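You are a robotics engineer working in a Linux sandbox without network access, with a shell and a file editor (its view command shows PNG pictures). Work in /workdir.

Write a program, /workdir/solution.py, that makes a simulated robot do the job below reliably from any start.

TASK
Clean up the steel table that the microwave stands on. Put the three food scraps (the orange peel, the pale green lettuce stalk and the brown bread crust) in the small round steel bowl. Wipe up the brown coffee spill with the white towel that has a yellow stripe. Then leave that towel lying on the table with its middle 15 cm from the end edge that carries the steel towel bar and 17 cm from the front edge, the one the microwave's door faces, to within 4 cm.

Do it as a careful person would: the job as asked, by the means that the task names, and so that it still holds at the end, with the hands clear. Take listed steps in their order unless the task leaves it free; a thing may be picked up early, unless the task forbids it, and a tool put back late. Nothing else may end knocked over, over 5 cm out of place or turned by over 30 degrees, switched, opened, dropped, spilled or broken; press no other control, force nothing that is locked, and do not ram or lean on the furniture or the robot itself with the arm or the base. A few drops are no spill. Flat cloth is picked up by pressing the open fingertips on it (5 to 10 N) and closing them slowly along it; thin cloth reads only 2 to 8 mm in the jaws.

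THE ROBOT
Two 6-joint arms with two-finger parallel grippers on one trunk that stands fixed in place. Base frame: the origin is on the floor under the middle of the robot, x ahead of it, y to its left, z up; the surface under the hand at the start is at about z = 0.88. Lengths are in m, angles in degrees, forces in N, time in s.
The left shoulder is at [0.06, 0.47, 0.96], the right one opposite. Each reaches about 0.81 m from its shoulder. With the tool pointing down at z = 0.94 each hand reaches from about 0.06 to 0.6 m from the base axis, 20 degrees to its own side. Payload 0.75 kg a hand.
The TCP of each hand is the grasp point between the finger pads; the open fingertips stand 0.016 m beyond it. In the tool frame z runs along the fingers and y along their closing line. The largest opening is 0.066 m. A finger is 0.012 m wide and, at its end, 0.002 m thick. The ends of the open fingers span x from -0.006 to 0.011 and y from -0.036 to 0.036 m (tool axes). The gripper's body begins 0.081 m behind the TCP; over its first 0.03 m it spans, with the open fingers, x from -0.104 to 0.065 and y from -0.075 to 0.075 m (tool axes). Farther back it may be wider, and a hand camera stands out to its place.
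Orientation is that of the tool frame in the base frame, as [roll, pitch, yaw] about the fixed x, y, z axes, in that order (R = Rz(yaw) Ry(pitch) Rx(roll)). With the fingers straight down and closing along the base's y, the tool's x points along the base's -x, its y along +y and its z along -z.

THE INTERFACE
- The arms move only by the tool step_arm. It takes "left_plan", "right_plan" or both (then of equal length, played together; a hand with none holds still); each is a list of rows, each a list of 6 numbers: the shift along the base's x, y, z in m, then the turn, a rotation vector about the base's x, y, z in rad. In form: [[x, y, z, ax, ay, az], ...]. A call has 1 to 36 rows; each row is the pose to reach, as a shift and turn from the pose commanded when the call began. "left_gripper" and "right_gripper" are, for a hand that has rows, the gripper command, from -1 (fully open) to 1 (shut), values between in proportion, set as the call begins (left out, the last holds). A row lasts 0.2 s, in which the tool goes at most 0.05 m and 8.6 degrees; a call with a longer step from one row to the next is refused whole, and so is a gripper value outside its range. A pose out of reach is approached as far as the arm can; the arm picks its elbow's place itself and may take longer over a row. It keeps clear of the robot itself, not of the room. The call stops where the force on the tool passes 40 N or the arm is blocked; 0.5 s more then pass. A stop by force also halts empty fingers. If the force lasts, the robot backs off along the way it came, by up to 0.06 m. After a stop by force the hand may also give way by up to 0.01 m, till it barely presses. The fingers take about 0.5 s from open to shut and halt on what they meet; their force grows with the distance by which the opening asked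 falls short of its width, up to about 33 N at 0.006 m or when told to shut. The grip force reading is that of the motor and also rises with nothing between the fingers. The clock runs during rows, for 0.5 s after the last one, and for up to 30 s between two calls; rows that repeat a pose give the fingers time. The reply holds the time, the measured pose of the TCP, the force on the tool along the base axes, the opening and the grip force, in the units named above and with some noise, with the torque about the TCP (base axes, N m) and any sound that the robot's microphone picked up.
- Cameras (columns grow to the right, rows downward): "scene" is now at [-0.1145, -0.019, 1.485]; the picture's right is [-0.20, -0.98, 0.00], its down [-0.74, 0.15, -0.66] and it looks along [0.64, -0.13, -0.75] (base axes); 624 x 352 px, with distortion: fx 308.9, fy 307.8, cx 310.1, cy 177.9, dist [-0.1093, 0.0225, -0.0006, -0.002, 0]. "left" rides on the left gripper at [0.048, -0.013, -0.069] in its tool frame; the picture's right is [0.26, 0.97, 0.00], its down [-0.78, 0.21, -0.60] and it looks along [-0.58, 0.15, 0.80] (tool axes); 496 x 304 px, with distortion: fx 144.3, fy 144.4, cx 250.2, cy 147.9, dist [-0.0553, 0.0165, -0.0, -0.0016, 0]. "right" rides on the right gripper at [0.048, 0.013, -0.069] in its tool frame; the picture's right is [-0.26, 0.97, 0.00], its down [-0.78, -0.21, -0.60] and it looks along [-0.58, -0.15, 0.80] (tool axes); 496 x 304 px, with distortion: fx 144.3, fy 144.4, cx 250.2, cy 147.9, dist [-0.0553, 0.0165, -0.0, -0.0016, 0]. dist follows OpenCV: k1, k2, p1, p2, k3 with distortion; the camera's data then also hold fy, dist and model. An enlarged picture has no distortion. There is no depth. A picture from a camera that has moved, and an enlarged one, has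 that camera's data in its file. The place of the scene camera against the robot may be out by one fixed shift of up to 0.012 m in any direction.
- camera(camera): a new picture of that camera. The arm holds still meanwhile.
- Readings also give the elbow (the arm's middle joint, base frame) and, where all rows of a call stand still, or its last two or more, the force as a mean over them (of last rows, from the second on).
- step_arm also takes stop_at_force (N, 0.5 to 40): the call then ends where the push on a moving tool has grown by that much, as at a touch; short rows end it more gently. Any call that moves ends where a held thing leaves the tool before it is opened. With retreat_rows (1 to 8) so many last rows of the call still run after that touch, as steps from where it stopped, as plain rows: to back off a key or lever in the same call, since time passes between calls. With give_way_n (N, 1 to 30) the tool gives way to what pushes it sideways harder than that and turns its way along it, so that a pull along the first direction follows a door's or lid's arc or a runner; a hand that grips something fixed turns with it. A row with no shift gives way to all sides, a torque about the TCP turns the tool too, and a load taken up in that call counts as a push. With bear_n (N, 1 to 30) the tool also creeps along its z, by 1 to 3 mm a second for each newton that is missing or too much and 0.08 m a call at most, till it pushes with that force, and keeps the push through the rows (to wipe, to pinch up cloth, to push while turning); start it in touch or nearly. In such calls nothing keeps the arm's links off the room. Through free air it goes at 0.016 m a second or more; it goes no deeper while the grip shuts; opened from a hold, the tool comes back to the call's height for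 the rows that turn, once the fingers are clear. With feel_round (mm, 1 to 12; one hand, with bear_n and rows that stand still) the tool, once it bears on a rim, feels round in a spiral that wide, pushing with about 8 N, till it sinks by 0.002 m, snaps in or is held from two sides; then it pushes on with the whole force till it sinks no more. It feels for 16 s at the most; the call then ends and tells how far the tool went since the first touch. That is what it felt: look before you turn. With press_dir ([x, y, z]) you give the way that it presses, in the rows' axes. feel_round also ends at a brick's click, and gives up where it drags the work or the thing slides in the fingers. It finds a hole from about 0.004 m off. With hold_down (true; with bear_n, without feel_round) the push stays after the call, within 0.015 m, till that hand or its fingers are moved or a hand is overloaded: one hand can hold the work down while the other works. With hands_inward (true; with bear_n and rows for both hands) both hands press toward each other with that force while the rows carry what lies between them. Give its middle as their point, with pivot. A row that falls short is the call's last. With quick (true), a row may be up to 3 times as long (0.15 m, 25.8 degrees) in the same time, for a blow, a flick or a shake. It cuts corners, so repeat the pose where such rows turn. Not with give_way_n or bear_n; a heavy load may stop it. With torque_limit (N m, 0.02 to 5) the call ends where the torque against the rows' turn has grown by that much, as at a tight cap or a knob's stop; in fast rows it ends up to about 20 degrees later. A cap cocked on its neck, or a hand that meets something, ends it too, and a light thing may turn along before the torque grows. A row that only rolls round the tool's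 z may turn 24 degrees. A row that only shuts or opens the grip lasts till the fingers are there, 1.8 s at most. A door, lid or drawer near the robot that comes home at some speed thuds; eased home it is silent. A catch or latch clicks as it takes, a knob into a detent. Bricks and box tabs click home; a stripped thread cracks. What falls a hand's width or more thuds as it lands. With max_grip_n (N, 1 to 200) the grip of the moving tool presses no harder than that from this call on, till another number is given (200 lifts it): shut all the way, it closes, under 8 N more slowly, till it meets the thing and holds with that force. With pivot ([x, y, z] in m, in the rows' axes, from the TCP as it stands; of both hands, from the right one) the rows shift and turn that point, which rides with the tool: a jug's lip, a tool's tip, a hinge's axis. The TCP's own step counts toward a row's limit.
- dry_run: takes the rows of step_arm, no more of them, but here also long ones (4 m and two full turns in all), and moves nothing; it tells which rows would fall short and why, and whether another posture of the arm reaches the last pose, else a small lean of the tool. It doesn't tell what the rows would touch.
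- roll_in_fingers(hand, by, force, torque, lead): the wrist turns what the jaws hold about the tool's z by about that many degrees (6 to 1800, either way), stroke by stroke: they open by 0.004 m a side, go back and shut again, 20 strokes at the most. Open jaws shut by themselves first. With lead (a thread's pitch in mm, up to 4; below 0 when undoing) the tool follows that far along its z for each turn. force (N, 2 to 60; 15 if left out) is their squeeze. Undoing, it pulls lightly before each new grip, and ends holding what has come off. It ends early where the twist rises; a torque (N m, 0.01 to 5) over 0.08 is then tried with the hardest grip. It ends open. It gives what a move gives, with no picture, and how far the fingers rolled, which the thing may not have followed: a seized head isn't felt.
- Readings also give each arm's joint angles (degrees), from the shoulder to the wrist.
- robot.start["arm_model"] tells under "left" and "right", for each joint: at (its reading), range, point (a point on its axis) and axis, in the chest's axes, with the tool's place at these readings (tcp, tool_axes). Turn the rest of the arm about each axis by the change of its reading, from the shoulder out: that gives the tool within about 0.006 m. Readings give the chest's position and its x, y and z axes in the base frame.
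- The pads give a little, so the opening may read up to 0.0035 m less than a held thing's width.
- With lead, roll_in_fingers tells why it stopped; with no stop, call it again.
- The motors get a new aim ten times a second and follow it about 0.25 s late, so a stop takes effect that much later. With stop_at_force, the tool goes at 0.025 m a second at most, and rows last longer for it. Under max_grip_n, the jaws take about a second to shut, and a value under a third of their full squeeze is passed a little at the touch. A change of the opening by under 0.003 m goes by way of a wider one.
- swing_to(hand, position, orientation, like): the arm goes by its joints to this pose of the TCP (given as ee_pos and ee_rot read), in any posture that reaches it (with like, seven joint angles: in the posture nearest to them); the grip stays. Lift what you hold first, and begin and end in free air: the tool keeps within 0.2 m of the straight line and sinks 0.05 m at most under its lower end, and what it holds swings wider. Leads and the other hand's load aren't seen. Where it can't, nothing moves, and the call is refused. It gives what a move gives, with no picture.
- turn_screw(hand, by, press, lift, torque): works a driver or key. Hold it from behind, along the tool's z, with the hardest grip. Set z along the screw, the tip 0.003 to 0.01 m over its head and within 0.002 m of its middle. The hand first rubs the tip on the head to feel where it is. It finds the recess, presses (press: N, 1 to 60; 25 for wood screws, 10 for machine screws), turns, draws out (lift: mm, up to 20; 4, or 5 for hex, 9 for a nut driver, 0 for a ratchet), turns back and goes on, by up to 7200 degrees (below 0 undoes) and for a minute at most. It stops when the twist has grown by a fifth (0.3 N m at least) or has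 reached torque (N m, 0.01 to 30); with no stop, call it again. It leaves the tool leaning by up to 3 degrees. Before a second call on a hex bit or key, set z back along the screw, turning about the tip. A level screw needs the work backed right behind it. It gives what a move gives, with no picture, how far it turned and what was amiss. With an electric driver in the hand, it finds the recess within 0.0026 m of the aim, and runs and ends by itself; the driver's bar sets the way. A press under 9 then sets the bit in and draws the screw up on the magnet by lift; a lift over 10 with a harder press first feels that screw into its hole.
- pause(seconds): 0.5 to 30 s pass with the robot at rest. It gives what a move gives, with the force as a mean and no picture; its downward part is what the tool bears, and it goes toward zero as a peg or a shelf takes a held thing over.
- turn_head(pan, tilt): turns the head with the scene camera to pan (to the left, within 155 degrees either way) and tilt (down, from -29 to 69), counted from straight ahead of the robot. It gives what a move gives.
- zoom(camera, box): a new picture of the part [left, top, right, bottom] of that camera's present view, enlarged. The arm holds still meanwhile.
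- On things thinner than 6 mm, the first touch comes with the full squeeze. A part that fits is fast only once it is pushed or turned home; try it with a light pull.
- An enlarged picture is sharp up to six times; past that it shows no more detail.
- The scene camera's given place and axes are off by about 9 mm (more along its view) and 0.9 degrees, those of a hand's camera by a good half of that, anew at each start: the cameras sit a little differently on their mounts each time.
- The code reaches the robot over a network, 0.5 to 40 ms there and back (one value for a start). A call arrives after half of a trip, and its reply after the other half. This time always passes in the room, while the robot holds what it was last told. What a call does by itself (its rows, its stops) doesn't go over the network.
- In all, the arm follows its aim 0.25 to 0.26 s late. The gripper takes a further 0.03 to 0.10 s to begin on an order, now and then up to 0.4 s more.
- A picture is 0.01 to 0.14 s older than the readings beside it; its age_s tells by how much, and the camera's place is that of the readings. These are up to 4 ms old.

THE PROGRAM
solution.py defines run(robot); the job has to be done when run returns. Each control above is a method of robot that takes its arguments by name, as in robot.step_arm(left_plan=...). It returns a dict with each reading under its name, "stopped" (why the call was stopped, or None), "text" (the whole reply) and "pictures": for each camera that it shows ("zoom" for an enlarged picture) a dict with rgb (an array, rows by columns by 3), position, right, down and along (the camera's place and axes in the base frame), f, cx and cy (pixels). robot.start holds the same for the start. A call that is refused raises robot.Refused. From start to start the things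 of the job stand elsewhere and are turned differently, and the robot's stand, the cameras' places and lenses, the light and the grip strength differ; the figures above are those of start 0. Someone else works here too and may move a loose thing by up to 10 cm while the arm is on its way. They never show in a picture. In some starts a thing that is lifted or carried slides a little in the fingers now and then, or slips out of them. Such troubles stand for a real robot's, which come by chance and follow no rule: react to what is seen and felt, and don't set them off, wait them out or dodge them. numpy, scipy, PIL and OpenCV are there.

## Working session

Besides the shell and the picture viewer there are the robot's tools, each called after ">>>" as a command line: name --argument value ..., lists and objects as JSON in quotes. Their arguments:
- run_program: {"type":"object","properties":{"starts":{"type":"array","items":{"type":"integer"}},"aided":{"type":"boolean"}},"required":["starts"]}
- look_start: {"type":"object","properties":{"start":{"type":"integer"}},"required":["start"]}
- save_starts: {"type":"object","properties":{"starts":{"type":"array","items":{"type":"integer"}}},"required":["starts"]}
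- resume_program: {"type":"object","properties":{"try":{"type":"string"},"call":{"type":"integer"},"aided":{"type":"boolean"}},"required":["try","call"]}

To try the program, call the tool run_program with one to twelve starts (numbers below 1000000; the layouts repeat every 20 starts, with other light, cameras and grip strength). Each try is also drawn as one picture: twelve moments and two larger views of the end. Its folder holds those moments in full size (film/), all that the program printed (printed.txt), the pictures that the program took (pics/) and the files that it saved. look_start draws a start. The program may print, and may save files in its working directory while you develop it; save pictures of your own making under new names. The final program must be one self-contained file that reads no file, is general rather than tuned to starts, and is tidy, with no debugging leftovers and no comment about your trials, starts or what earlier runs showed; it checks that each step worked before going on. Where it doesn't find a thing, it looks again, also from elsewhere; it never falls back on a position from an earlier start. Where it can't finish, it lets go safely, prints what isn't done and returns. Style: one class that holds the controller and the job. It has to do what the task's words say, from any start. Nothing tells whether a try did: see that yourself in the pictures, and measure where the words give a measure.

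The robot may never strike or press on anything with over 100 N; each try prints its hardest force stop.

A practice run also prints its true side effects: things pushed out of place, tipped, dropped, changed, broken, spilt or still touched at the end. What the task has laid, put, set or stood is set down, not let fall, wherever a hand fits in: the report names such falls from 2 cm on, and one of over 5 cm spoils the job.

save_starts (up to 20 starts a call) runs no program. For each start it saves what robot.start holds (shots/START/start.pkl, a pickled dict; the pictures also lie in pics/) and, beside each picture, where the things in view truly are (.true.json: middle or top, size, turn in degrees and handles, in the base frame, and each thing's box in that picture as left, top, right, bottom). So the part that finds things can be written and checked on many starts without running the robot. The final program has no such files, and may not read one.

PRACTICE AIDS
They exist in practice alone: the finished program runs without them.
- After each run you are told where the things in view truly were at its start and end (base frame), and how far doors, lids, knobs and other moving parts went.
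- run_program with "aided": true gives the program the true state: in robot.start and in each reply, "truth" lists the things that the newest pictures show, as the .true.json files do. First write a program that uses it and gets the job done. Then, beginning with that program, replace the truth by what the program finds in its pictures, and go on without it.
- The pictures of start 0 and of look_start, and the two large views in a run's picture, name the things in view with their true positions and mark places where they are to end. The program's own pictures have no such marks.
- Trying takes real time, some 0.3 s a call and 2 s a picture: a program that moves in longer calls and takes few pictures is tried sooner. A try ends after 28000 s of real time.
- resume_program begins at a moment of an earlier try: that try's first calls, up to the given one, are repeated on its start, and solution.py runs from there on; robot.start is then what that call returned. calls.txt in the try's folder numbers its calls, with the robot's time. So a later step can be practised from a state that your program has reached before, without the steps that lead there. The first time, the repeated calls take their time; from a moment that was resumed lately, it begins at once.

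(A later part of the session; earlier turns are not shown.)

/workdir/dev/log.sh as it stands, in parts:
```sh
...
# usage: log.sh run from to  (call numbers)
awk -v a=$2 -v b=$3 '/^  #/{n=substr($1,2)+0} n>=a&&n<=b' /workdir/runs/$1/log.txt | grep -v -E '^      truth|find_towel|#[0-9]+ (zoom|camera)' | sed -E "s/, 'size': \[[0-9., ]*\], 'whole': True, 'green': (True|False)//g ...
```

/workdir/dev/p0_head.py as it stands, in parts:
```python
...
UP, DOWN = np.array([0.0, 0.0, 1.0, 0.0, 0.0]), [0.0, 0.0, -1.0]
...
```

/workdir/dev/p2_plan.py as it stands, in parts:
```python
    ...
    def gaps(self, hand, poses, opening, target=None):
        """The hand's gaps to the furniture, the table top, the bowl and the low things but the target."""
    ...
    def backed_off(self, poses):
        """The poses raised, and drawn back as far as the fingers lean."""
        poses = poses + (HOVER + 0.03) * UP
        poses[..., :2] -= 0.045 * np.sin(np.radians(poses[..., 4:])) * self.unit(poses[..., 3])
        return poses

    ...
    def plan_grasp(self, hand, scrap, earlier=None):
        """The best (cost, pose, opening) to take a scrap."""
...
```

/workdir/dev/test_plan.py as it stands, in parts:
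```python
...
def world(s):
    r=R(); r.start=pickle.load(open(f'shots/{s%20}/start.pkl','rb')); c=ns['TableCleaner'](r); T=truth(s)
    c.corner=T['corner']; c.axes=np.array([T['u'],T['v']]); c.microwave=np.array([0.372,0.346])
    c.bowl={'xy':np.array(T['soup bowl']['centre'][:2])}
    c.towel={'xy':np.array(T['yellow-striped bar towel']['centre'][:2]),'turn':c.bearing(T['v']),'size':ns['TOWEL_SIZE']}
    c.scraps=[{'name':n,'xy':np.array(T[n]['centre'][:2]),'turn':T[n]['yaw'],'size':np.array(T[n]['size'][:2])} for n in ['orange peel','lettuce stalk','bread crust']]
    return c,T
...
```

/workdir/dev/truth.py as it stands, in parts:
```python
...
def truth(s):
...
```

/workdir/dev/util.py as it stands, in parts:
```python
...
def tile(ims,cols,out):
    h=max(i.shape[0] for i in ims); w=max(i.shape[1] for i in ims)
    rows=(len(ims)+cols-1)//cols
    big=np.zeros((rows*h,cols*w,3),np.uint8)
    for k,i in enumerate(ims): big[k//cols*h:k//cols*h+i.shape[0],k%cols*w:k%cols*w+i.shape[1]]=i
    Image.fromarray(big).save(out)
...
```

```bash
cd /workdir; cat > dev/brief.sh <<'EOF'
#!/bin/bash
# usage: brief.sh run from to thing(6 letters) [width]
awk -v a=$2 -v b=$3 '/^  #/{n=substr($1,2)+0} n>=a&&n<=b' /workdir/runs/$1/log.txt | grep -v -E "find_bowl|^calibrate|^survey|find_towel|^free_hand|^travel|#[0-9]+ (zoom|camera)" | sed -E "s/, 'size': \[[0-9., ]*\], 'whole': (True|False)//g; s/ -> None//; s/'xy': //g; s/'turn': //g; s/truth.*\('$4', (\[[^]]*\], [-0-9.a-zA-Z]*).*/   $4 \1/" | grep -v "truth" | uniq | awk '/bear_n.: 3/{b=$0; k++; next} {if(k){print b, "(x" k ")"; k=0} print}' | cut -c1-${5:-175}
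EOF
chmod +x dev/brief.sh; grep -n "^choose_scrap" runs/021_start138/log.txt | cut -c1-100; dev/brief.sh 021_start138 75 190 'bread '
```

```text
33:choose_scrap [] -> [{'xy': [0.3919, -0.1708], 'turn': 136.2362, 'size': [0.0608, 0.0244], 'whole'
83:choose_scrap [] -> [{'xy': [0.4041, -0.1689], 'turn': 136.8471, 'size': [0.0606, 0.0243], 'whole'
148:choose_scrap [] -> [{'xy': [0.3218, -0.1816], 'turn': 24.0366, 'size': [0.0495, 0.0346], 'whole'
172:choose_scrap [] -> [{'xy': [0.3218, -0.1816], 'turn': 24.0366, 'size': [0.0495, 0.0346], 'whole'
244:choose_scrap [] -> [{'xy': [0.5164, 0.062], 'turn': 145.8768, 'size': [0.0401, 0.0385], 'whole':
266:choose_scrap [] -> [{'xy': [0.5162, 0.0617], 'turn': 145.8768, 'size': [0.0401, 0.0392], 'whole'
288:choose_scrap [] -> [{'xy': [0.5162, 0.0617], 'turn': 145.8768, 'size': [0.0401, 0.0392], 'whole'
325:choose_scrap TROUBLE no hand can get a scrap to the bowl
         bread  [0.539, 0.063, 0.889], 55.0
choose_scrap [] -> [{[0.3218, -0.1816], 24.0366}, 'left', True] 
  #78 t136.8 l n2 d[0. 0. 0.] {'left_gripper': -1.0} [0.1449, 0.7061, 1.1697] [180.0, -0.6, -110.1] F [-2.1, -2.1, -3.0] w 0.066 0.0  
  #79 t144.6 l n36 d[  96. -671.  -80.]  [0.2423, 0.0361, 1.0839] [178.4, 19.5, 113.2] F [-6.0, 16.2, -8.5] w 0.066 0.1  
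  #80 t146.2 l n5 d[  55. -137.  -56.]  [0.2956, -0.1016, 1.0232] [178.3, 32.4, 112.6] F [-9.0, 22.3, -4.9] w 0.066 0.1  
         bread  [0.539, 0.063, 0.889], 55.0
check_scrap TROUBLE a scrap is no longer where it was
pick_up TROUBLE a scrap is no longer where it was
  #83 t154.4 l n36 d[-70. 778. 140.]  [0.2284, 0.6763, 1.1709] [178.4, 3.8, -128.6] F [-5.7, -6.6, -12.7] w 0.066 0.0  
  #84 t155.7 l n4 d[-80.  46.   0.]  [0.1491, 0.7246, 1.1689] [178.6, 3.7, -108.3] F [3.6, 8.2, 8.1] w 0.066 0.0  
         bread  [0.539, 0.063, 0.889], 55.0
choose_scrap [] -> [{[0.3218, -0.1816], 24.0366}, 'left', True] 
  #88 t159.5 l n2 d[0. 0. 0.] {'left_gripper': -1.0} [0.1479, 0.7246, 1.1685] [178.6, 3.7, -108.1] F [3.3, 7.1, 6.6] w 0.066 0.1  
  #89 t167.3 l n36 d[  90. -691.  -79.]  [0.2308, 0.0358, 1.0892] [178.5, 19.6, 113.5] F [-6.3, 14.5, -7.7] w 0.066 0.1  
  #90 t168.8 l n5 d[  54. -137.  -56.]  [0.2867, -0.1025, 1.0312] [179.1, 32.8, 113.2] F [-7.1, 21.4, -5.8] w 0.066 0.1  
         bread  [0.539, 0.063, 0.889], 55.0
check_scrap ['left', {[0.3036, -0.19], 24.1268}] [-0.0058, -0.0068]
  #93 t170.8 l n5 d[ -3. -54. -69.]  [0.2875, -0.1602, 0.9656] [-179.0, 50.8, 115.5] F [1.7, -3.9, 5.7] w 0.066 0.0  
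         bread  [0.539, 0.063, 0.889], 55.0
check_scrap ['left', {[0.3027, -0.1871], 24.7883}] [-0.0067, -0.0039]
  #96 t172.7 l n5 d[ 12. -35.  -9.]  [0.2985, -0.1926, 0.9484] [-178.4, 53.0, 115.9] F [-7.6, 25.8, -1.9] w 0.066 0.1  
         bread  [0.539, 0.063, 0.889], 55.0
check_scrap ['left', {[0.3035, -0.1877], 24.5231}] [-0.0059, -0.0045]
  #103 t179.8 l n3 d[0. 0. 0.] {'bear_n': 3} [0.2961, -0.1906, 0.9053] [-178.3, 53.7, 116.1] F [2.1, -4.7, 8.0] w 0.066 0.1   (x5)
sink ['left', [0.3001, -0.1802, 0.8989, -65.2117, 48.0]] -> -0.0029 
  #104 t182.9 l n7 d[0. 0. 0.] {'max_grip_n': 5, 'left_gripper': 1.0} [0.2917, -0.1925, 0.9048] [-178.0, 54.3, 116.0] F [-0.3, 2.2, 6.5] w 0.0493 4.0  
  #105 t184.0 l n3 d[ 4. -8. 63.]  [0.2965, -0.1982, 0.9263] [-178.5, 54.6, 115.8] F [-0.7, 2.2, -8.7] w 0.0493 4.0  
  #106 t185.8 l n6 d[-16.  46.  29.]  [0.2833, -0.1549, 0.9683] [-179.2, 50.8, 115.9] F [8.1, -23.0, -2.1] w 0.0493 4.5  
pick_up ['left', {[0.3035, -0.1877], 24.5231}] 
  #107 t189.6 l n13 d[ 63. 284.  -4.]  [0.3453, 0.127, 0.9776] [178.2, 2.6, 131.2] F [9.5, -11.4, -0.9] w 0.0493 4.6  
         bread  [0.539, 0.063, 0.889], 55.0
check_bowl [] -> True {[0.3865, 0.0796]}
  #109 t191.2 l n5 d[ 39. -44.  -9.]  [0.381, 0.0886, 0.9798] [178.7, 4.2, 131.2] F [-13.6, 16.5, -6.7] w 0.0493 4.1  
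ABOVE left [0.3732, 0.0978, 0.9796, -50.2823, 0.7274] [0.3865, 0.0796]
         bread  [0.539, 0.063, 0.889], 55.0
  #121 t206.7 l n3 d[0. 0. 0.] {'bear_n': 3} [0.3805, 0.0878, 0.9199] [178.8, 5.1, 131.4] F [1.2, -1.3, 7.8] w 0.0493 3.5   (x11)
sink ['left', [0.3721, 0.0967, 0.91, -50.1243, 0.0]] -> 0.0095 
  #122 t207.8 l n3 d[0. 0. 0.] {'left_gripper': -0.86} [0.3802, 0.088, 0.9166] [178.7, 4.7, 131.4] F [-3.2, 4.9, 3.8] w 0.061 0.0  
  #123 t209.7 l n7 d[ 2. -2. 91.]  [0.3804, 0.0858, 0.9827] [178.8, 4.3, 131.6] F [-0.2, 0.8, -8.7] w 0.0612 0.0  
  #124 t210.6 l n2 d[-0.  0. 11.]  [0.3809, 0.085, 0.996] [178.8, 4.5, 131.5] F [-3.1, 2.3, -8.5] w 0.0612 0.1  
put_in_bowl ['left'] [[0.0049, -0.0167, 0.9016], [-0.0151, 0.0193, 0.9031]]
  #125 t218.2 l n35 d[-235.  635.  155.]  [0.1506, 0.7241, 1.1704] [176.9, 5.0, -108.1] F [5.5, 10.4, 10.1] w 0.0612 0.1  
         bread  [0.539, 0.063, 0.889], 55.0
choose_scrap [] -> [{[0.5164, 0.062], 145.8768}, 'left', True] 
  #129 t220.4 l n2 d[0. 0. 0.] {'left_gripper': -1.0} [0.1496, 0.724, 1.1702] [176.9, 5.0, -107.9] F [4.7, 10.5, 12.2] w 0.066 0.1  
  #130 t228.2 l n35 d[ 323. -673. -195.]  [0.4674, 0.0522, 0.9713] [-177.2, 50.6, 171.4] F [-8.6, 13.3, -0.2] w 0.066 0.1  
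         bread  [0.539, 0.063, 0.889], 55.0
check_scrap TROUBLE a scrap is no longer where it was
pick_up TROUBLE a scrap is no longer where it was
  #133 t235.9 l n34 d[-323.  670.  192.]  [0.1525, 0.7182, 1.1671] [178.9, 2.6, -108.1] F [3.6, 10.3, 9.0] w 0.066 0.0  
         bread  [0.539, 0.063, 0.889], 55.0
choose_scrap [] -> [{[0.5162, 0.0617], 145.8768}, 'left', True] 
  #137 t238.1 l n2 d[0. 0. 0.] {'left_gripper': -1.0} [0.151, 0.7184, 1.1671] [178.9, 2.6, -107.8] F [5.3, 9.7, 9.3] w 0.066 0.0  
  #138 t245.9 l n35 d[ 322. -668. -192.]  [0.4663, 0.0534, 0.9694] [-176.8, 50.5, 171.6] F [-9.6, 13.2, 0.5] w 0.066 0.0  
         bread  [0.539, 0.063, 0.889], 55.0
check_scrap TROUBLE a scrap is no longer where it was
pick_up TROUBLE a scrap is no longer where it was
  #141 t253.6 l n34 d[-322.  669.  194.]  [0.149, 0.7216, 1.1681] [178.7, 2.9, -108.3] F [4.0, 10.9, 11.4] w 0.066 0.0  
         bread  [0.539, 0.063, 0.889], 55.0
choose_scrap [] -> [{[0.5162, 0.0617], 145.8768}, 'left', True] 
  #145 t255.8 l n2 d[0. 0. 0.] {'left_gripper': -1.0} [0.1478, 0.7214, 1.1681] [178.7, 2.9, -107.9] F [4.2, 10.8, 10.4] w 0.066 0.1  
  #146 t263.6 l n35 d[ 325. -671. -193.]  [0.4714, 0.0516, 0.972] [-176.8, 50.4, 171.8] F [-9.3, 15.4, -0.4] w 0.066 0.0  
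         bread  [0.539, 0.063, 0.889], 55.0
check_scrap ['left', {[0.5331, 0.0572], 147.6785}] [0.011, -0.009]
  #149 t265.9 l n6 d[ 49.  -7. -32.]  [0.5181, 0.0407, 0.9385] [-175.1, 50.4, 173.9] F [-11.7, 16.3, 1.5] w 0.066 0.0  
         bread  [0.539, 0.063, 0.889], 55.0
check_scrap ['left', {[0.5331, 0.0572], 147.6785}] [0.011, -0.009]
  #155 t271.6 l n3 d[0. 0. 0.] {'bear_n': 3} [0.5203, 0.0438, 0.9004] [-174.8, 51.4, 174.1] F [-0.2, -4.5, 8.8] w 0.066 0.0   (x4)
sink ['left', [0.5207, 0.0609, 0.8989, -7.3215, 48.0]] -> -0.0019 
  #156 t275.2 l n7 d[0. 0. 0.] {'max_grip_n': 5, 'left_gripper': 1.0} [0.5208, 0.0442, 0.9003] [-174.9, 51.5, 174.0] F [-0.7, 0.1, 7.2] w 0.0457 3.0  
  #157 t276.8 l n3 d[ 6. -6. 53.]  [0.5243, 0.0395, 0.9186] [-174.7, 51.4, 174.2] F [1.0, -2.8, -7.5] w 0.0435 6.3  
  #158 t278.9 l n6 d[-43.  17.  37.]  [0.4865, 0.054, 0.9642] [-176.4, 49.5, 173.3] F [-5.3, 7.3, -0.2] w 0.0345 0.1 STOP stopped in row 6 (left hand): the held thing left the
pick_up TROUBLE what the left hand held slipped out
  #159 t286.5 l n35 d[-339.  663.  201.]  [0.1516, 0.7184, 1.1725] [179.2, 2.4, -107.9] F [4.9, 10.9, 12.1] w 0.0 13.8  
         bread  [0.5, 0.065, 0.889], 77.0
choose_scrap TROUBLE no hand can get a scrap to the bowl
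         bread  [0.5, 0.065, 0.889], 77.0
plan_pinch ['arr(18, 2)'] -> ['right', [0.3451, -0.2975, 0.9034, -1.3798, 16.0]] 
  #167 t288.7 r n2 d[0. 0. 0.] {'max_grip_n': 200, 'right_gripper': -1.0} [0.1344, -0.7081, 1.1673] [-173.1, 2.2, 112.7] F [1.0, -0.2, 0.9] w 0.066 0.1  
  #168 t294.5 r n26 d[ 168.  354. -174.]  [0.301, -0.3533, 0.9947] [-173.6, 15.6, -176.6] F [8.1, 4.4, 5.5] w 0.066 0.1  
         bread  [0.5, 0.065, 0.889], 77.0
check_towel ['right'] 
  #171 t296.4 r n6 d[ 49.  49. -51.]  [0.3444, -0.3094, 0.9406] [-175.9, 17.1, -176.5] F [-10.1, -8.0, -2.4] w 0.066 0.1  
  #179 t307.3 r n3 d[0. 0. 0.] {'bear_n': 3} [0.3475, -0.3062, 0.9053] [-176.8, 18.2, -176.5] F [1.6, 2.8, 7.0] w 0.066 0.0   (x8)
sink ['right', [0.3451, -0.2975, 0.9034, -1.3798, 16.0]] -> 0.001 
  #180 t309.9 r n10 d[0. 0. 0.] {'bear_n': 8, 'right_gripper': -1.0} [0.3502, -0.3053, 0.9023] [-177.0, 18.9, -176.3] F [0.9, 3.4, 15.1] w 0.066 0.1  
  #181 t311.4 r n3 d[0. 0. 0.] {'bear_n': 8, 'right_gripper': -0.52} [0.3511, -0.3056, 0.9021] [-176.9, 19.3, -176.2] F [-1.1, -0.4, 10.0] w 0.05 0.0  
  #182 t312.9 r n3 d[0. 0. 0.] {'bear_n': 8, 'right_gripper': 0.0} [0.3509, -0.3061, 0.902] [-176.7, 19.2, -176.2] F [-2.3, -2.4, 14.2] w 0.0338 3.8  
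  #183 t314.4 r n3 d[0. 0. 0.] {'bear_n': 8, 'right_gripper': 0.52} [0.3509, -0.3051, 0.902] [-177.1, 19.2, -176.3] F [-1.1, 0.2, 12.8] w 0.0168 5.7  
  #184 t315.7 r n3 d[0. 0. 0.] {'bear_n': 8, 'right_gripper': 1.0} [0.3508, -0.3048, 0.9021] [-177.2, 19.2, -176.5] F [0.3, 0.8, 12.8] w 0.0095 32.9  
  #185 t316.8 r n3 d[0. 0. 0.] {'bear_n': 8, 'right_gripper': 1.0} [0.3508, -0.3048, 0.9021] [-177.3, 19.2, -176.5] F [0.3, 1.3, 15.1] w 0.0095 32.5  
pinch_towel ['right', [0.3451, -0.2975, 0.9034, -1.3798, 16.0]] 
  #186 t320.6 r n16 d[211.   9.  -1.] {'bear_n': 5} [0.5568, -0.2947, 0.9011] [-175.4, 15.7, -175.1] F [-17.0, -5.2, 9.6] w 0.0088 32.3  
  #187 t325.1 r n20 d[ 5. 15.  0.] {'bear_n': 5} [0.5609, -0.2792, 0.9012] [-175.8, 15.7, -175.0] F [-17.8, -6.0, 8.8] w 0.0088 31.7  
  #188 t329.8 r n21 d[  0. -33.  -0.] {'bear_n': 5} [0.5613, -0.3123, 0.9009] [-175.8, 15.6, -175.2] F [-18.7, -4.5, 9.3] w 0.0088 32.2  
  #189 t334.5 r n21 d[ 0. 25.  0.] {'bear_n': 5} [0.5613, -0.2873, 0.9009] [-175.9, 15.8, -174.8] F [-18.3, -6.2, 9.4] w 0.0088 31.7  
  #190 t339.2 r n21 d[ -0. -17.  -0.] {'bear_n': 5} [0.5619, -0.304, 0.9011] [-175.5, 15.6, -175.1] F [-17.8, -5.5, 9.1] w 0.0088 32.2  
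```

```bash
cd /workdir && for s in 125 137 138 131 135 128; do echo == $s; grep -v -E "find_bowl|^calibrate|^survey|find_towel|^free_hand|^travel|#[0-9]+ (zoom|camera)|bear_n|truth" runs/021_start$s/log.txt | sed -E "s/, 'whole': (True|False)//g; s/ -> None//; s/'xy': //g; s/'turn': //g; s/ F \[[^]]*\]//; s/ d\[[^]]*\]//" | awk '{L[NR]=$0} /^(pick_up|put_in_bowl|set_down) TROUBLE.*(slipped|nothing)/{ for(i=NR;i>0&&L[i]!~/^check_scrap/;i--); for(j=i;j<=NR;j++) print substr(L[j],1,150); print ""}'; done
```

```text
== 125
check_scrap ['left', {[0.4924, -0.0517], 108.1167, 'size': [0.037, 0.0354]}] [0.016, -0.0107]
sink ['left', [0.4895, -0.0452, 0.8993, -65.7605, 40.0]] -> 0.0017 
  #178 t299.2 l n7 {'max_grip_n': 5, 'left_gripper': 1.0} [0.4861, -0.0518, 0.9033] [-176.7, 42.5, 118.2] w 0.0397 5.5  
  #179 t300.4 l n3  [0.4898, -0.0563, 0.9269] [-176.7, 43.0, 118.0] w 0.0396 6.0  
  #180 t301.9 l n5  [0.471, -0.0229, 0.9619] [-176.1, 40.2, 117.3] w 0.0396 5.5  
pick_up ['left', {[0.4924, -0.0517], 108.1167, 'size': [0.037, 0.0354]}] 
  #181 t304.5 l n13  [0.5536, 0.0869, 0.9729] [-176.6, 47.7, 129.5] w 0.0215 0.1 STOP stopped in row 10 (left hand): the held thing left the tool; the
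put_in_bowl TROUBLE what the left hand held slipped out

== 137
check_scrap ['right', {[0.536, -0.1434], 31.6687, 'size': [0.0593, 0.0257]}] [0.0261, -0.0152]
sink ['right', [0.5335, -0.145, 0.8984, 31.6687, 16.0]] -> 0.0008 
  #68 t101.5 r n7 {'max_grip_n': 5, 'right_gripper': 1.0} [0.5252, -0.145, 0.8962] [178.7, 15.3, -149.7] w 0.0417 3.3  
  #69 t102.8 r n3  [0.5295, -0.1424, 0.9174] [178.7, 15.2, -149.7] w 0.0265 0.0  
  #70 t104.3 r n5  [0.514, -0.1528, 0.9599] [178.7, 13.7, -149.3] w 0.0 0.1  
pick_up TROUBLE the scrap slipped out of the fingers

== 138
check_scrap ['right', {[0.4041, -0.169], 138.079, 'size': [0.0608, 0.0244]}] [0.0122, 0.0018]
sink ['right', [0.4041, -0.169, 0.896, -42.8765, 0.0]] -> -0.0009 
  #30 t49.5 r n7 {'max_grip_n': 5, 'right_gripper': 1.0} [0.4068, -0.18, 0.8952] [-178.1, 3.2, 140.3] w 0.0573 4.7  
  #31 t51.1 r n3  [0.4076, -0.1804, 0.9112] [-177.6, 2.9, 140.3] w 0.039 0.1  
  #32 t52.6 r n5  [0.4084, -0.1797, 0.9592] [-178.1, 3.0, 140.4] w 0.018 0.0  
pick_up ['right', {[0.4041, -0.169], 138.079, 'size': [0.0608, 0.0244]}] 
  #33 t56.9 r n17  [0.3461, 0.0429, 0.9775] [-176.8, 31.8, -130.7] w 0.0 0.0  
put_in_bowl TROUBLE the scrap slipped out of the fingers

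check_scrap ['left', {[0.5331, 0.0572], 147.6785, 'size': [0.0401, 0.0392]}] [0.011, -0.009]
sink ['left', [0.5207, 0.0609, 0.8989, -7.3215, 48.0]] -> -0.0019 
  #156 t275.2 l n7 {'max_grip_n': 5, 'left_gripper': 1.0} [0.5208, 0.0442, 0.9003] [-174.9, 51.5, 174.0] w 0.0457 3.0  
  #157 t276.8 l n3  [0.5243, 0.0395, 0.9186] [-174.7, 51.4, 174.2] w 0.0435 6.3  
  #158 t278.9 l n6  [0.4865, 0.054, 0.9642] [-176.4, 49.5, 173.3] w 0.0345 0.1 STOP stopped in row 6 (left hand): the held thing left the tool; the co
pick_up TROUBLE what the left hand held slipped out

== 131
check_scrap ['left', {[0.4946, 0.3569], 110.0434, 'size': [0.0612, 0.026]}] [-0.0004, -0.0049]
sink ['left', [0.4946, 0.3569, 0.896, -70.2971, 0.0]] -> 0.0006 
  #41 t62.0 l n7 {'max_grip_n': 5, 'left_gripper': 1.0} [0.5098, 0.3667, 0.8966] [176.2, -0.9, 111.1] w 0.045 3.7  
  #42 t63.2 l n3  [0.506, 0.3661, 0.907] [177.7, -1.9, 111.4] w 0.0325 0.0  
  #43 t64.6 l n2  [0.5068, 0.3663, 0.9254] [176.0, -2.0, 111.6] w 0.0117 0.1  
  #44 t65.9 l n4  [0.507, 0.364, 0.9581] [175.9, -0.7, 111.1] w 0.0 0.0  
pick_up TROUBLE the scrap slipped out of the fingers

check_scrap ['left', {[0.2576, 0.4567], 117.9941, 'size': [0.0508, 0.0361]}] [0.003, -0.0022]
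sink ['left', [0.2576, 0.4567, 0.896, -61.6555, 0.0]] -> 0.0019 
  #68 t107.7 l n7 {'max_grip_n': 5, 'left_gripper': 1.0} [0.2659, 0.4637, 0.8972] [174.9, 0.6, 119.2] w 0.0603 4.2  
  #69 t108.8 l n3  [0.2581, 0.4662, 0.9089] [178.7, -1.2, 119.1] w 0.0481 0.0  
  #70 t109.8 l n2  [0.2594, 0.4659, 0.9204] [176.0, -1.2, 119.3] w 0.0333 0.0  
  #71 t111.4 l n4  [0.2696, 0.4657, 0.9612] [176.4, -0.7, 119.6] w 0.0086 0.0  
pick_up ['left', {[0.2576, 0.4567], 117.9941, 'size': [0.0508, 0.0361]}] 
  #72 t115.9 l n17  [0.3154, 0.5961, 0.9867] [176.7, 13.4, -154.0] w 0.001 0.0  
put_in_bowl TROUBLE the scrap slipped out of the fingers

check_scrap ['left', {[0.2572, 0.4568], 116.6817, 'size': [0.0509, 0.0364]}] [0.0028, -0.0022]
sink ['left', [0.2572, 0.4568, 0.896, -61.51, 0.0]] -> 0.0016 
  #96 t156.2 l n7 {'max_grip_n': 5, 'left_gripper': 1.0} [0.2654, 0.464, 0.8971] [175.1, 0.6, 119.1] w 0.0598 4.2  
  #97 t157.6 l n3  [0.2566, 0.4655, 0.9089] [178.5, -1.2, 119.3] w 0.0447 0.1  
  #98 t158.5 l n2  [0.2595, 0.4667, 0.9203] [176.3, -1.3, 119.7] w 0.0296 0.1  
  #99 t160.1 l n4  [0.2676, 0.4643, 0.9601] [176.2, -0.6, 119.7] w 0.0 0.1  
pick_up TROUBLE the scrap slipped out of the fingers

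== 135
check_scrap ['right', {[0.4664, -0.0864], 75.769, 'size': [0.0499, 0.0346]}] [0.0139, -0.0065]
sink ['right', [0.4659, -0.0887, 0.8979, 76.6043, 12.0]] -> 0.0016 
  #62 t99.0 r n7 {'max_grip_n': 5, 'right_gripper': 1.0} [0.4613, -0.0857, 0.9001] [178.7, 12.7, -100.9] w 0.0575 2.7  
  #63 t100.6 r n3  [0.4639, -0.0823, 0.9205] [178.8, 13.0, -100.6] w 0.0405 0.1  
  #64 t102.0 r n4  [0.4563, -0.0921, 0.9579] [178.2, 12.1, -100.3] w 0.0193 0.1  
pick_up ['right', {[0.4664, -0.0864], 75.769, 'size': [0.0499, 0.0346]}] 
  #65 t105.2 r n11  [0.5713, -0.0522, 0.9843] [-177.0, 49.2, -136.1] w 0.0 9.5  
put_in_bowl TROUBLE the scrap slipped out of the fingers

== 128
check_scrap ['right', {[0.4824, -0.0974], 145.2506, 'size': [0.0411, 0.0388]}] [0.0111, 0.0075]
sink ['right', [0.4787, -0.1027, 0.8994, 55.2506, 36.0]] -> 0.0002 
  #68 t107.1 r n7 {'max_grip_n': 5, 'right_gripper': 1.0} [0.4765, -0.1011, 0.8963] [-175.8, 36.4, -118.1] w 0.0 0.1  
pick_up TROUBLE the fingers closed on nothing
```

```bash
cd /workdir && sed -n 322,326p runs/021_start138/log.txt | cut -c1-420; grep -E "^locate_table" runs/021_start138/log.txt; python3 - <<'EOF'
import sys; sys.path.insert(0,'dev')
from test_plan import *
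c,T=world(18); sc=c.scraps[2]; c.scraps=[sc]
c.bowl={'xy':np.array([0.405,0.08])}
for xy,turn in (([0.5,0.065],77),([0.5,0.065],55),([0.51,0.065],77),([0.52,0.065],77),([0.539,0.063],55)):
  sc['xy']=np.array(xy); sc['turn']=turn
  for h in ('left','right'):
    cost,p,w=c.plan_grasp(h,sc)
    print(xy,turn,h,round(cost,1),p,w,None if p is None else {k:(v*1e3).round() for k,v in c.gaps(h,np.array([p,p+0.035*UP,c.backed_off(p)]),w,sc).items()})
def L(r,n):
    p=glob.glob(f'runs/{r}/c{n:03d}_*.png')[0]; im=np.array(Image.open(p).convert('RGB'))
    s=min(620/im.shape[1],380/im.shape[0]); im=cv2.resize(im,None,fx=s,fy=s); cv2.putText(im,f'{r[-3:]} {n}',(5,15),0,0.5,(255,0,0),1); return im
A='021_start138'
tile([L(A,127),L(A,131),L(A,147),L(A,161)],2,'/tmp/a.png')
EOF
```

```text
find_towel ['pic'] -> {'xy': [0.3481, -0.2976], 'turn': 178.6218, 'size': [0.18, 0.152]} 
   find_bowl [0.4813, 0.019] 0.48 -> [[0.4013, 0.073], 0.6095]
survey ['fn'] -> [{'xy': [0.514, 0.055], 'turn': 74.6008, 'size': [0.0393, 0.0122], 'whole': False}] [{'xy': [0.4013, 0.073]}, {'xy': [0.3481, -0.2976], 'turn': 178.6218, 'size': [0.18, 0.152]}, [{'xy': [0.514, 0.055], 'turn': 74.6008, 'size': [0.0393, 0.0122], 'whole': False}]]
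choose_scrap TROUBLE no hand can get a scrap to the bowl
free_hand ['left'] -> None 
locate_table [] -> None [[0.2222, -0.3931], [1.0, 0.0044], [0.3594, 0.3366]]
[0.5, 0.065] 77 left 25.5 [  0.484   0.072   0.899 -38.     44.   ] 0.066 {'furniture': array([33., 33., 64.]), 'table': array([24., 59., 89.]), 'bowl': array([ 2.,  1., 23.]), 'low': array([258., 261., 283.])}
[0.5, 0.065] 77 right inf None None None
[0.5, 0.065] 55 left 19.1 [  0.486   0.075   0.899 -35.     44.   ] 0.066 {'furniture': array([34., 34., 65.]), 'table': array([24., 59., 89.]), 'bowl': array([ 1.,  1., 23.]), 'low': array([261., 264., 285.])}
[0.5, 0.065] 55 right 37.2 [ 0.488  0.054  0.899 25.    40.   ] 0.066 {'furniture': array([17., 17., 43.]), 'table': array([30., 65., 95.]), 'bowl': array([ 2.,  1., 28.]), 'low': array([186., 201., 208.])}
[0.51, 0.065] 77 left inf None None None
[0.51, 0.065] 77 right inf None None None
[0.52, 0.065] 77 left 28.0 [ 0.52   0.064  0.899 -8.    48.   ] 0.066 {'furniture': array([ 7.,  7., 32.]), 'table': array([17., 52., 82.]), 'bowl': array([ 2., 27., 28.]), 'low': array([229., 240., 257.])}
[0.52, 0.065] 77 right inf None None None
[0.539, 0.063] 55 left 37.8 [  0.527   0.067   0.899 -10.     48.   ] 0.066 {'furniture': array([ 2.,  2., 25.]), 'table': array([17., 52., 82.]), 'bowl': array([ 3., 29., 30.]), 'low': array([235., 246., 264.])}
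[0.539, 0.063] 55 right inf None None None
```

View /tmp/a.png

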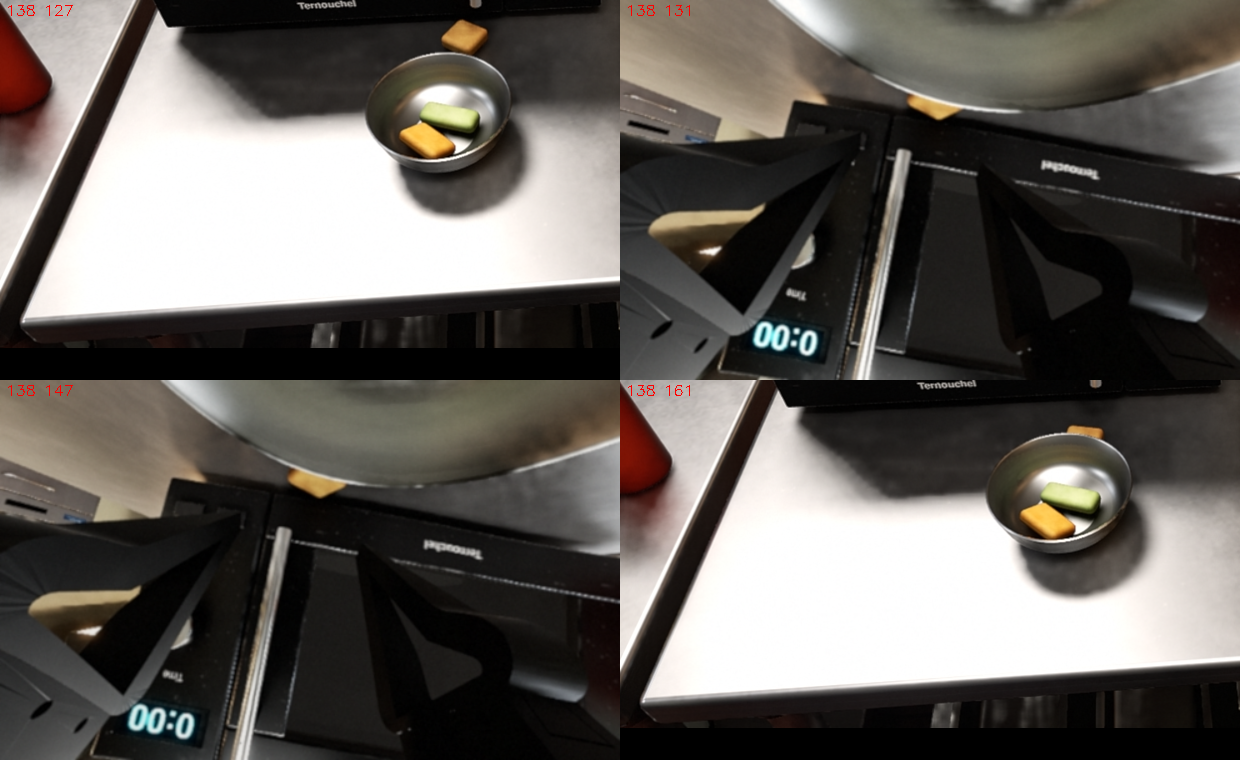

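```bash
cd /workdir; wc -l dev/p*.py solution.py; cat dev/p0_head.py; cat dev/build.sh; cat dev/ed.py
```

```text
    70 dev/p0_head.py
   339 dev/p1_vision.py
   266 dev/p2_plan.py
   160 dev/p3_motion.py
   209 dev/p4_look.py
   131 dev/p5_scraps.py
    79 dev/p6_towel.py
    60 dev/p7_job.py
    44 dev/pnp.py
  1373 solution.py
  2731 total
"""Clean the microwave's table: scraps into the bowl, wipe up the spill, lay the towel down."""
import itertools

import cv2
import numpy as np
from scipy.spatial.transform import Rotation

# Places on the table are (u, v): u from the end edge with the towel bar, v from the front edge.
# A hand's pose is (x, y, z, heading, lean): the fingers lean toward the heading, in degrees,
# and close across it.
TABLE_Z = 0.88
TABLE_SIZE = (0.84, 0.76)
TOWEL_GOAL = np.array([0.15, 0.17])
TOWEL_SIZE = np.array([0.18, 0.152])
TOWEL_HEIGHT, STRIPE_TO_MIDDLE = 0.005, 0.069
BOWL_RADIUS, BOWL_HEIGHT = 0.069, 0.051
SCRAP_COUNT, SCRAP_HEIGHT = 3, 0.016
DISPLAY_Z = 1.11
# Body, handle and dial of the microwave: corners (u, v, z) of boxes, from its display.
MICROWAVE = np.array([[[-0.052, 0.0, 0.0], [0.44, 0.4, 1.18]],
                      [[0.074, -0.046, 0.94], [0.094, 0.0, 1.125]],
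                      [[-0.022, -0.02, 1.015], [0.022, 0.0, 1.06]]])

HANDS = ("left", "right")
UPPER_ARM, FOREARM, WRIST_TO_TCP = 0.306, 0.3, 0.2
# Shoulder and elbow trail their aims, in degrees per metre of reach: by weight, and by friction.
SAG_FROM, SAG, FRICTION_LAG = np.array([0.35, 0.42]), np.array([1.3, 4.5]), np.array([1.9, 1.3])
# How far the joints' readings may be off, from the base to the wrist.
OFFSET_SPREAD = np.radians([0.7, 0.1, 0.1, 3.0, 3.0, 3.0])
FULL_OPENING = 0.066
PINCH_TRIES = ((8, 0), (10, -1.5), (10, 1.5), (10, -3), (10, 3))  # push in N, roll in degrees
UP, DOWN = np.array([0.0, 0.0, 1.0, 0.0, 0.0]), [0.0, 0.0, -1.0]
HOVER, CARRY_Z, SEARCH_Z, PARK_Z, PARK_RADIUS = 0.035, 0.975, 1.02, 1.17, 0.25
# Balls (x, y, z, radius) in tool axes that fill one shut finger and the gripper's body.
FINGER = np.array([[-0.004, 0.002, 0.014, 0.002], [0.009, 0.002, 0.014, 0.002],
                   [-0.003, 0.004, 0.0, 0.004], [0.007, 0.004, 0.0, 0.004],
                   [0.002, 0.008, -0.018, 0.008], [0.002, 0.011, -0.038, 0.011],
                   [0.002, 0.015, -0.06, 0.015]])
BODY = np.array([[x, y, -0.098, 0.019] for x in (-0.017, 0.017) for y in (-0.058, -0.02, 0.02, 0.058)]
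                + [[0.054, 0.0, -0.078, 0.014], [-0.087, 0.0, -0.115, 0.03], [-0.05, 0.0, -0.13, 0.03],
                   [0.0, 0.0, -0.145, 0.04], [0.0, 0.0, -0.2, 0.04]])
CAMERA_BALL = 8


class Trouble(Exception):
    """A step did not work."""


class TableCleaner:
    """Sees, plans, moves and does the job."""

    def __init__(self, robot):
        self.robot = robot
        self.readings = robot.start
        chest = np.array(robot.start["chest position"])
        self.shoulder = {hand: chest + robot.start["arm_model"][hand]["point"][1] for hand in HANDS}
        self.opening = dict.fromkeys(HANDS, FULL_OPENING)
        self.load = dict.fromkeys(HANDS)
        self.parked = dict.fromkeys(HANDS, False)
        self.lead = {hand: np.zeros(2) for hand in HANDS}
        self.trend = {hand: np.zeros(2) for hand in HANDS}
        self.offsets = {hand: np.zeros(6) for hand in HANDS}
        self.edges = {hand: [] for hand in HANDS}
        self.head_error = np.zeros(6)
        self.corner = self.axes = self.microwave = self.view = None
        self.bowl = self.towel = self.towel_side = self.spill = None
        self.scraps, self.in_bowl, self.failed_grasps, self.disputed = [], [], [], []
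        self.lined_up = set()
        self.wanted_reach, self.wanted_room, self.delivered, self.failed_pinches = 0.045, 0.03, 0, 0

#!/bin/bash
cd /workdir; cat dev/p[0-9]_*.py > solution.py
if [ "$1" != final ]; then cat dev/debug_tail.py >> solution.py; [ -n "$1" ] && cat $1 >> solution.py; fi
python3 -m py_compile solution.py && wc -l solution.py
def sub(path,a,b):
    s=open('/workdir/dev/'+path).read(); assert s.count(a)==1,(path,s.count(a),a); open('/workdir/dev/'+path,'w').write(s.replace(a,b))
def swap(path,first,following,new):
    """replace from the line starting `first` up to `following` (None = end)"""
    s=open('/workdir/dev/'+path).read(); i=s.index(first); j=len(s) if following is None else s.index(following,i+1)
    open('/workdir/dev/'+path,'w').write(s[:i]+new+s[j:])
```

```bash
cd /workdir; cat dev/p5_scraps.py
```

```text
    # ------------------------------------------------------------------ the scraps

    def choose_scrap(self):
        """The scrap that is safest to take next, the hand for it, and whether that hand can get it into the bowl."""
        options = []
        for scrap, (hand, other) in itertools.product(self.scraps, (HANDS, HANDS[::-1])):
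            cost, pose, _ = self.plan_grasp(hand, scrap)
            if np.isinf(cost):
                continue
            load = self.load_shape(scrap, pose)
            direct = self.plan_drop(hand, load)[0]
            options.append((cost + direct, scrap, hand, True))
            if direct > 12:
                detour = 10 + self.plan_drop(other, load)[0] + self.plan_relay(hand, other, scrap)[0]
                options.append((cost + detour, scrap, hand, False))
        cost, *choice = min(options, key=lambda option: option[0], default=(np.inf,))
        if np.isinf(cost):
            raise Trouble("no hand can get a scrap to the bowl")
        return choice

    def holds(self, hand):
        return self.reading(hand, "grip_width") > 0.008

    def grasp_for(self, hand, scrap, earlier=None):
        _, pose, opening = self.plan_grasp(hand, scrap, earlier)
        if pose is None:
            raise Trouble("the scrap is out of reach")
        return pose, opening

    def pick_up(self, hand, scrap):
        """Line up on a scrap by the hand's camera, feel for the table, grip lightly and lift."""
        self.set_opening(hand, FULL_OPENING)
        lookout = None if hand in self.lined_up else self.plan_look(hand, scrap["xy"])
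        if lookout is not None:
            self.travel(hand, lookout, tolerance=0.015)
            self.check_scrap(hand, scrap)
        pose, opening = self.grasp_for(hand, scrap)
        for _ in range(3):
            earlier = pose
            self.travel(hand, self.backed_off(pose), scrap)
            self.check_scrap(hand, scrap)
            pose, opening = self.grasp_for(hand, scrap, earlier)
            if np.linalg.norm(pose[:2] - earlier[:2]) < 0.02 and np.abs(pose[3:] - earlier[3:]).max() < 15:
                break
        self.failed_grasps.append((hand, pose))
        if opening != self.opening[hand]:
            self.set_opening(hand, opening)
        self.follow(hand, [pose + HOVER * UP], 0.012)
        self.settle(hand, pose + HOVER * UP, 0.007)
        before = scrap["xy"]
        self.check_scrap(hand, scrap, may_be_hidden=True)
        pose[:2] += scrap["xy"] - before
        self.settle(hand, pose + HOVER * UP, 0.006)
        if self.sink(hand, pose) > 0.009:
            raise Trouble("the fingers touched something above the table")
        self.set_opening(hand, 0, rows=7, max_grip_n=5)
        if not self.holds(hand):
            raise Trouble("the fingers closed on nothing")
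        self.opening[hand] = float(self.reading(hand, "grip_width"))
        self.load[hand] = {"shape": self.load_shape(scrap, pose), "from": pose}
        self.scraps = [other for other in self.scraps if other is not scrap]
        self.rise(hand, 0.022)
        self.follow(hand, [self.backed_off(pose)], 0.015)
        self.check_hold(hand)
        self.failed_grasps.pop()

    def check_hold(self, hand):
        if not self.holds(hand):
            raise Trouble("the scrap slipped out of the fingers")

    def let_go(self, hand, room):
        self.set_opening(hand, self.reading(hand, "grip_width") + room, rows=3)
        self.load[hand] = None

    def set_down(self, hand, pose):
        """Lay the scrap in the hand on the table."""
        self.travel(hand, self.backed_off(pose))
        self.follow(hand, [pose + HOVER * UP], 0.015)
        self.check_hold(hand)
        self.sink(hand, pose)
        self.let_go(hand, 0.02)
        self.rise(hand, 0.025)
        self.follow(hand, [self.backed_off(pose)], 0.02)

    def put_in_bowl(self, hand):
        """Carry the scrap in the hand over the bowl and let it down where there is room below the rim."""
        shape, pose = self.load[hand]["shape"], None
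        for _ in range(5):
            cost, pose = self.plan_drop(hand, shape, pose)
            if np.isinf(cost):
                raise Trouble("the bowl is out of reach")
            above = np.r_[pose[:2], CARRY_Z, pose[3:]]
            self.travel(hand, above + np.r_[-0.05 * self.unit(pose[3]), 0.005, 0, 0], tolerance=0.01)
            self.check_hold(hand)
            if not self.check_bowl():
                continue
            self.follow(hand, [above], 0.015)
            self.settle(hand, above, 0.007)
            self.check_hold(hand)
            self.sink(hand, pose - 0.005 * UP)
            self.check_hold(hand)
            points = self.balls(self.pose(hand), shape)[0] - np.r_[self.bowl["xy"], 0]
            inside = points[0, 2] < TABLE_Z + BOWL_HEIGHT - 0.003
            if inside:
                self.let_go(hand, 0.012)
                self.delivered += 1
            self.in_bowl.append(points - [0, 0, 0.003 if inside else SCRAP_HEIGHT])
            self.rise(hand, CARRY_Z + 0.015 - self.pose(hand)[2])
            if inside:
                return
            pose = None
        raise Trouble("the scrap found no room in the bowl")

    def carry(self, hand, scrap, direct):
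        """Take a scrap to the bowl, or to where the other hand can reach it."""
        self.pick_up(hand, scrap)
        if direct:
            self.put_in_bowl(hand)
        else:
            self.set_down(hand, self.plan_relay(hand, HANDS[hand == "left"])[1])

    def clear_scraps(self):
        for _ in range(16):
            if not self.survey(lambda: self.bowl and (self.scraps or self.delivered >= SCRAP_COUNT)):
                raise Trouble("the bowl or a scrap was not found")
            if not self.scraps:
                return
            scrap, hand, direct = self.choose_scrap()
            self.attempt(self.carry, hand, scrap, direct)
        raise Trouble("a scrap is still on the table")
```

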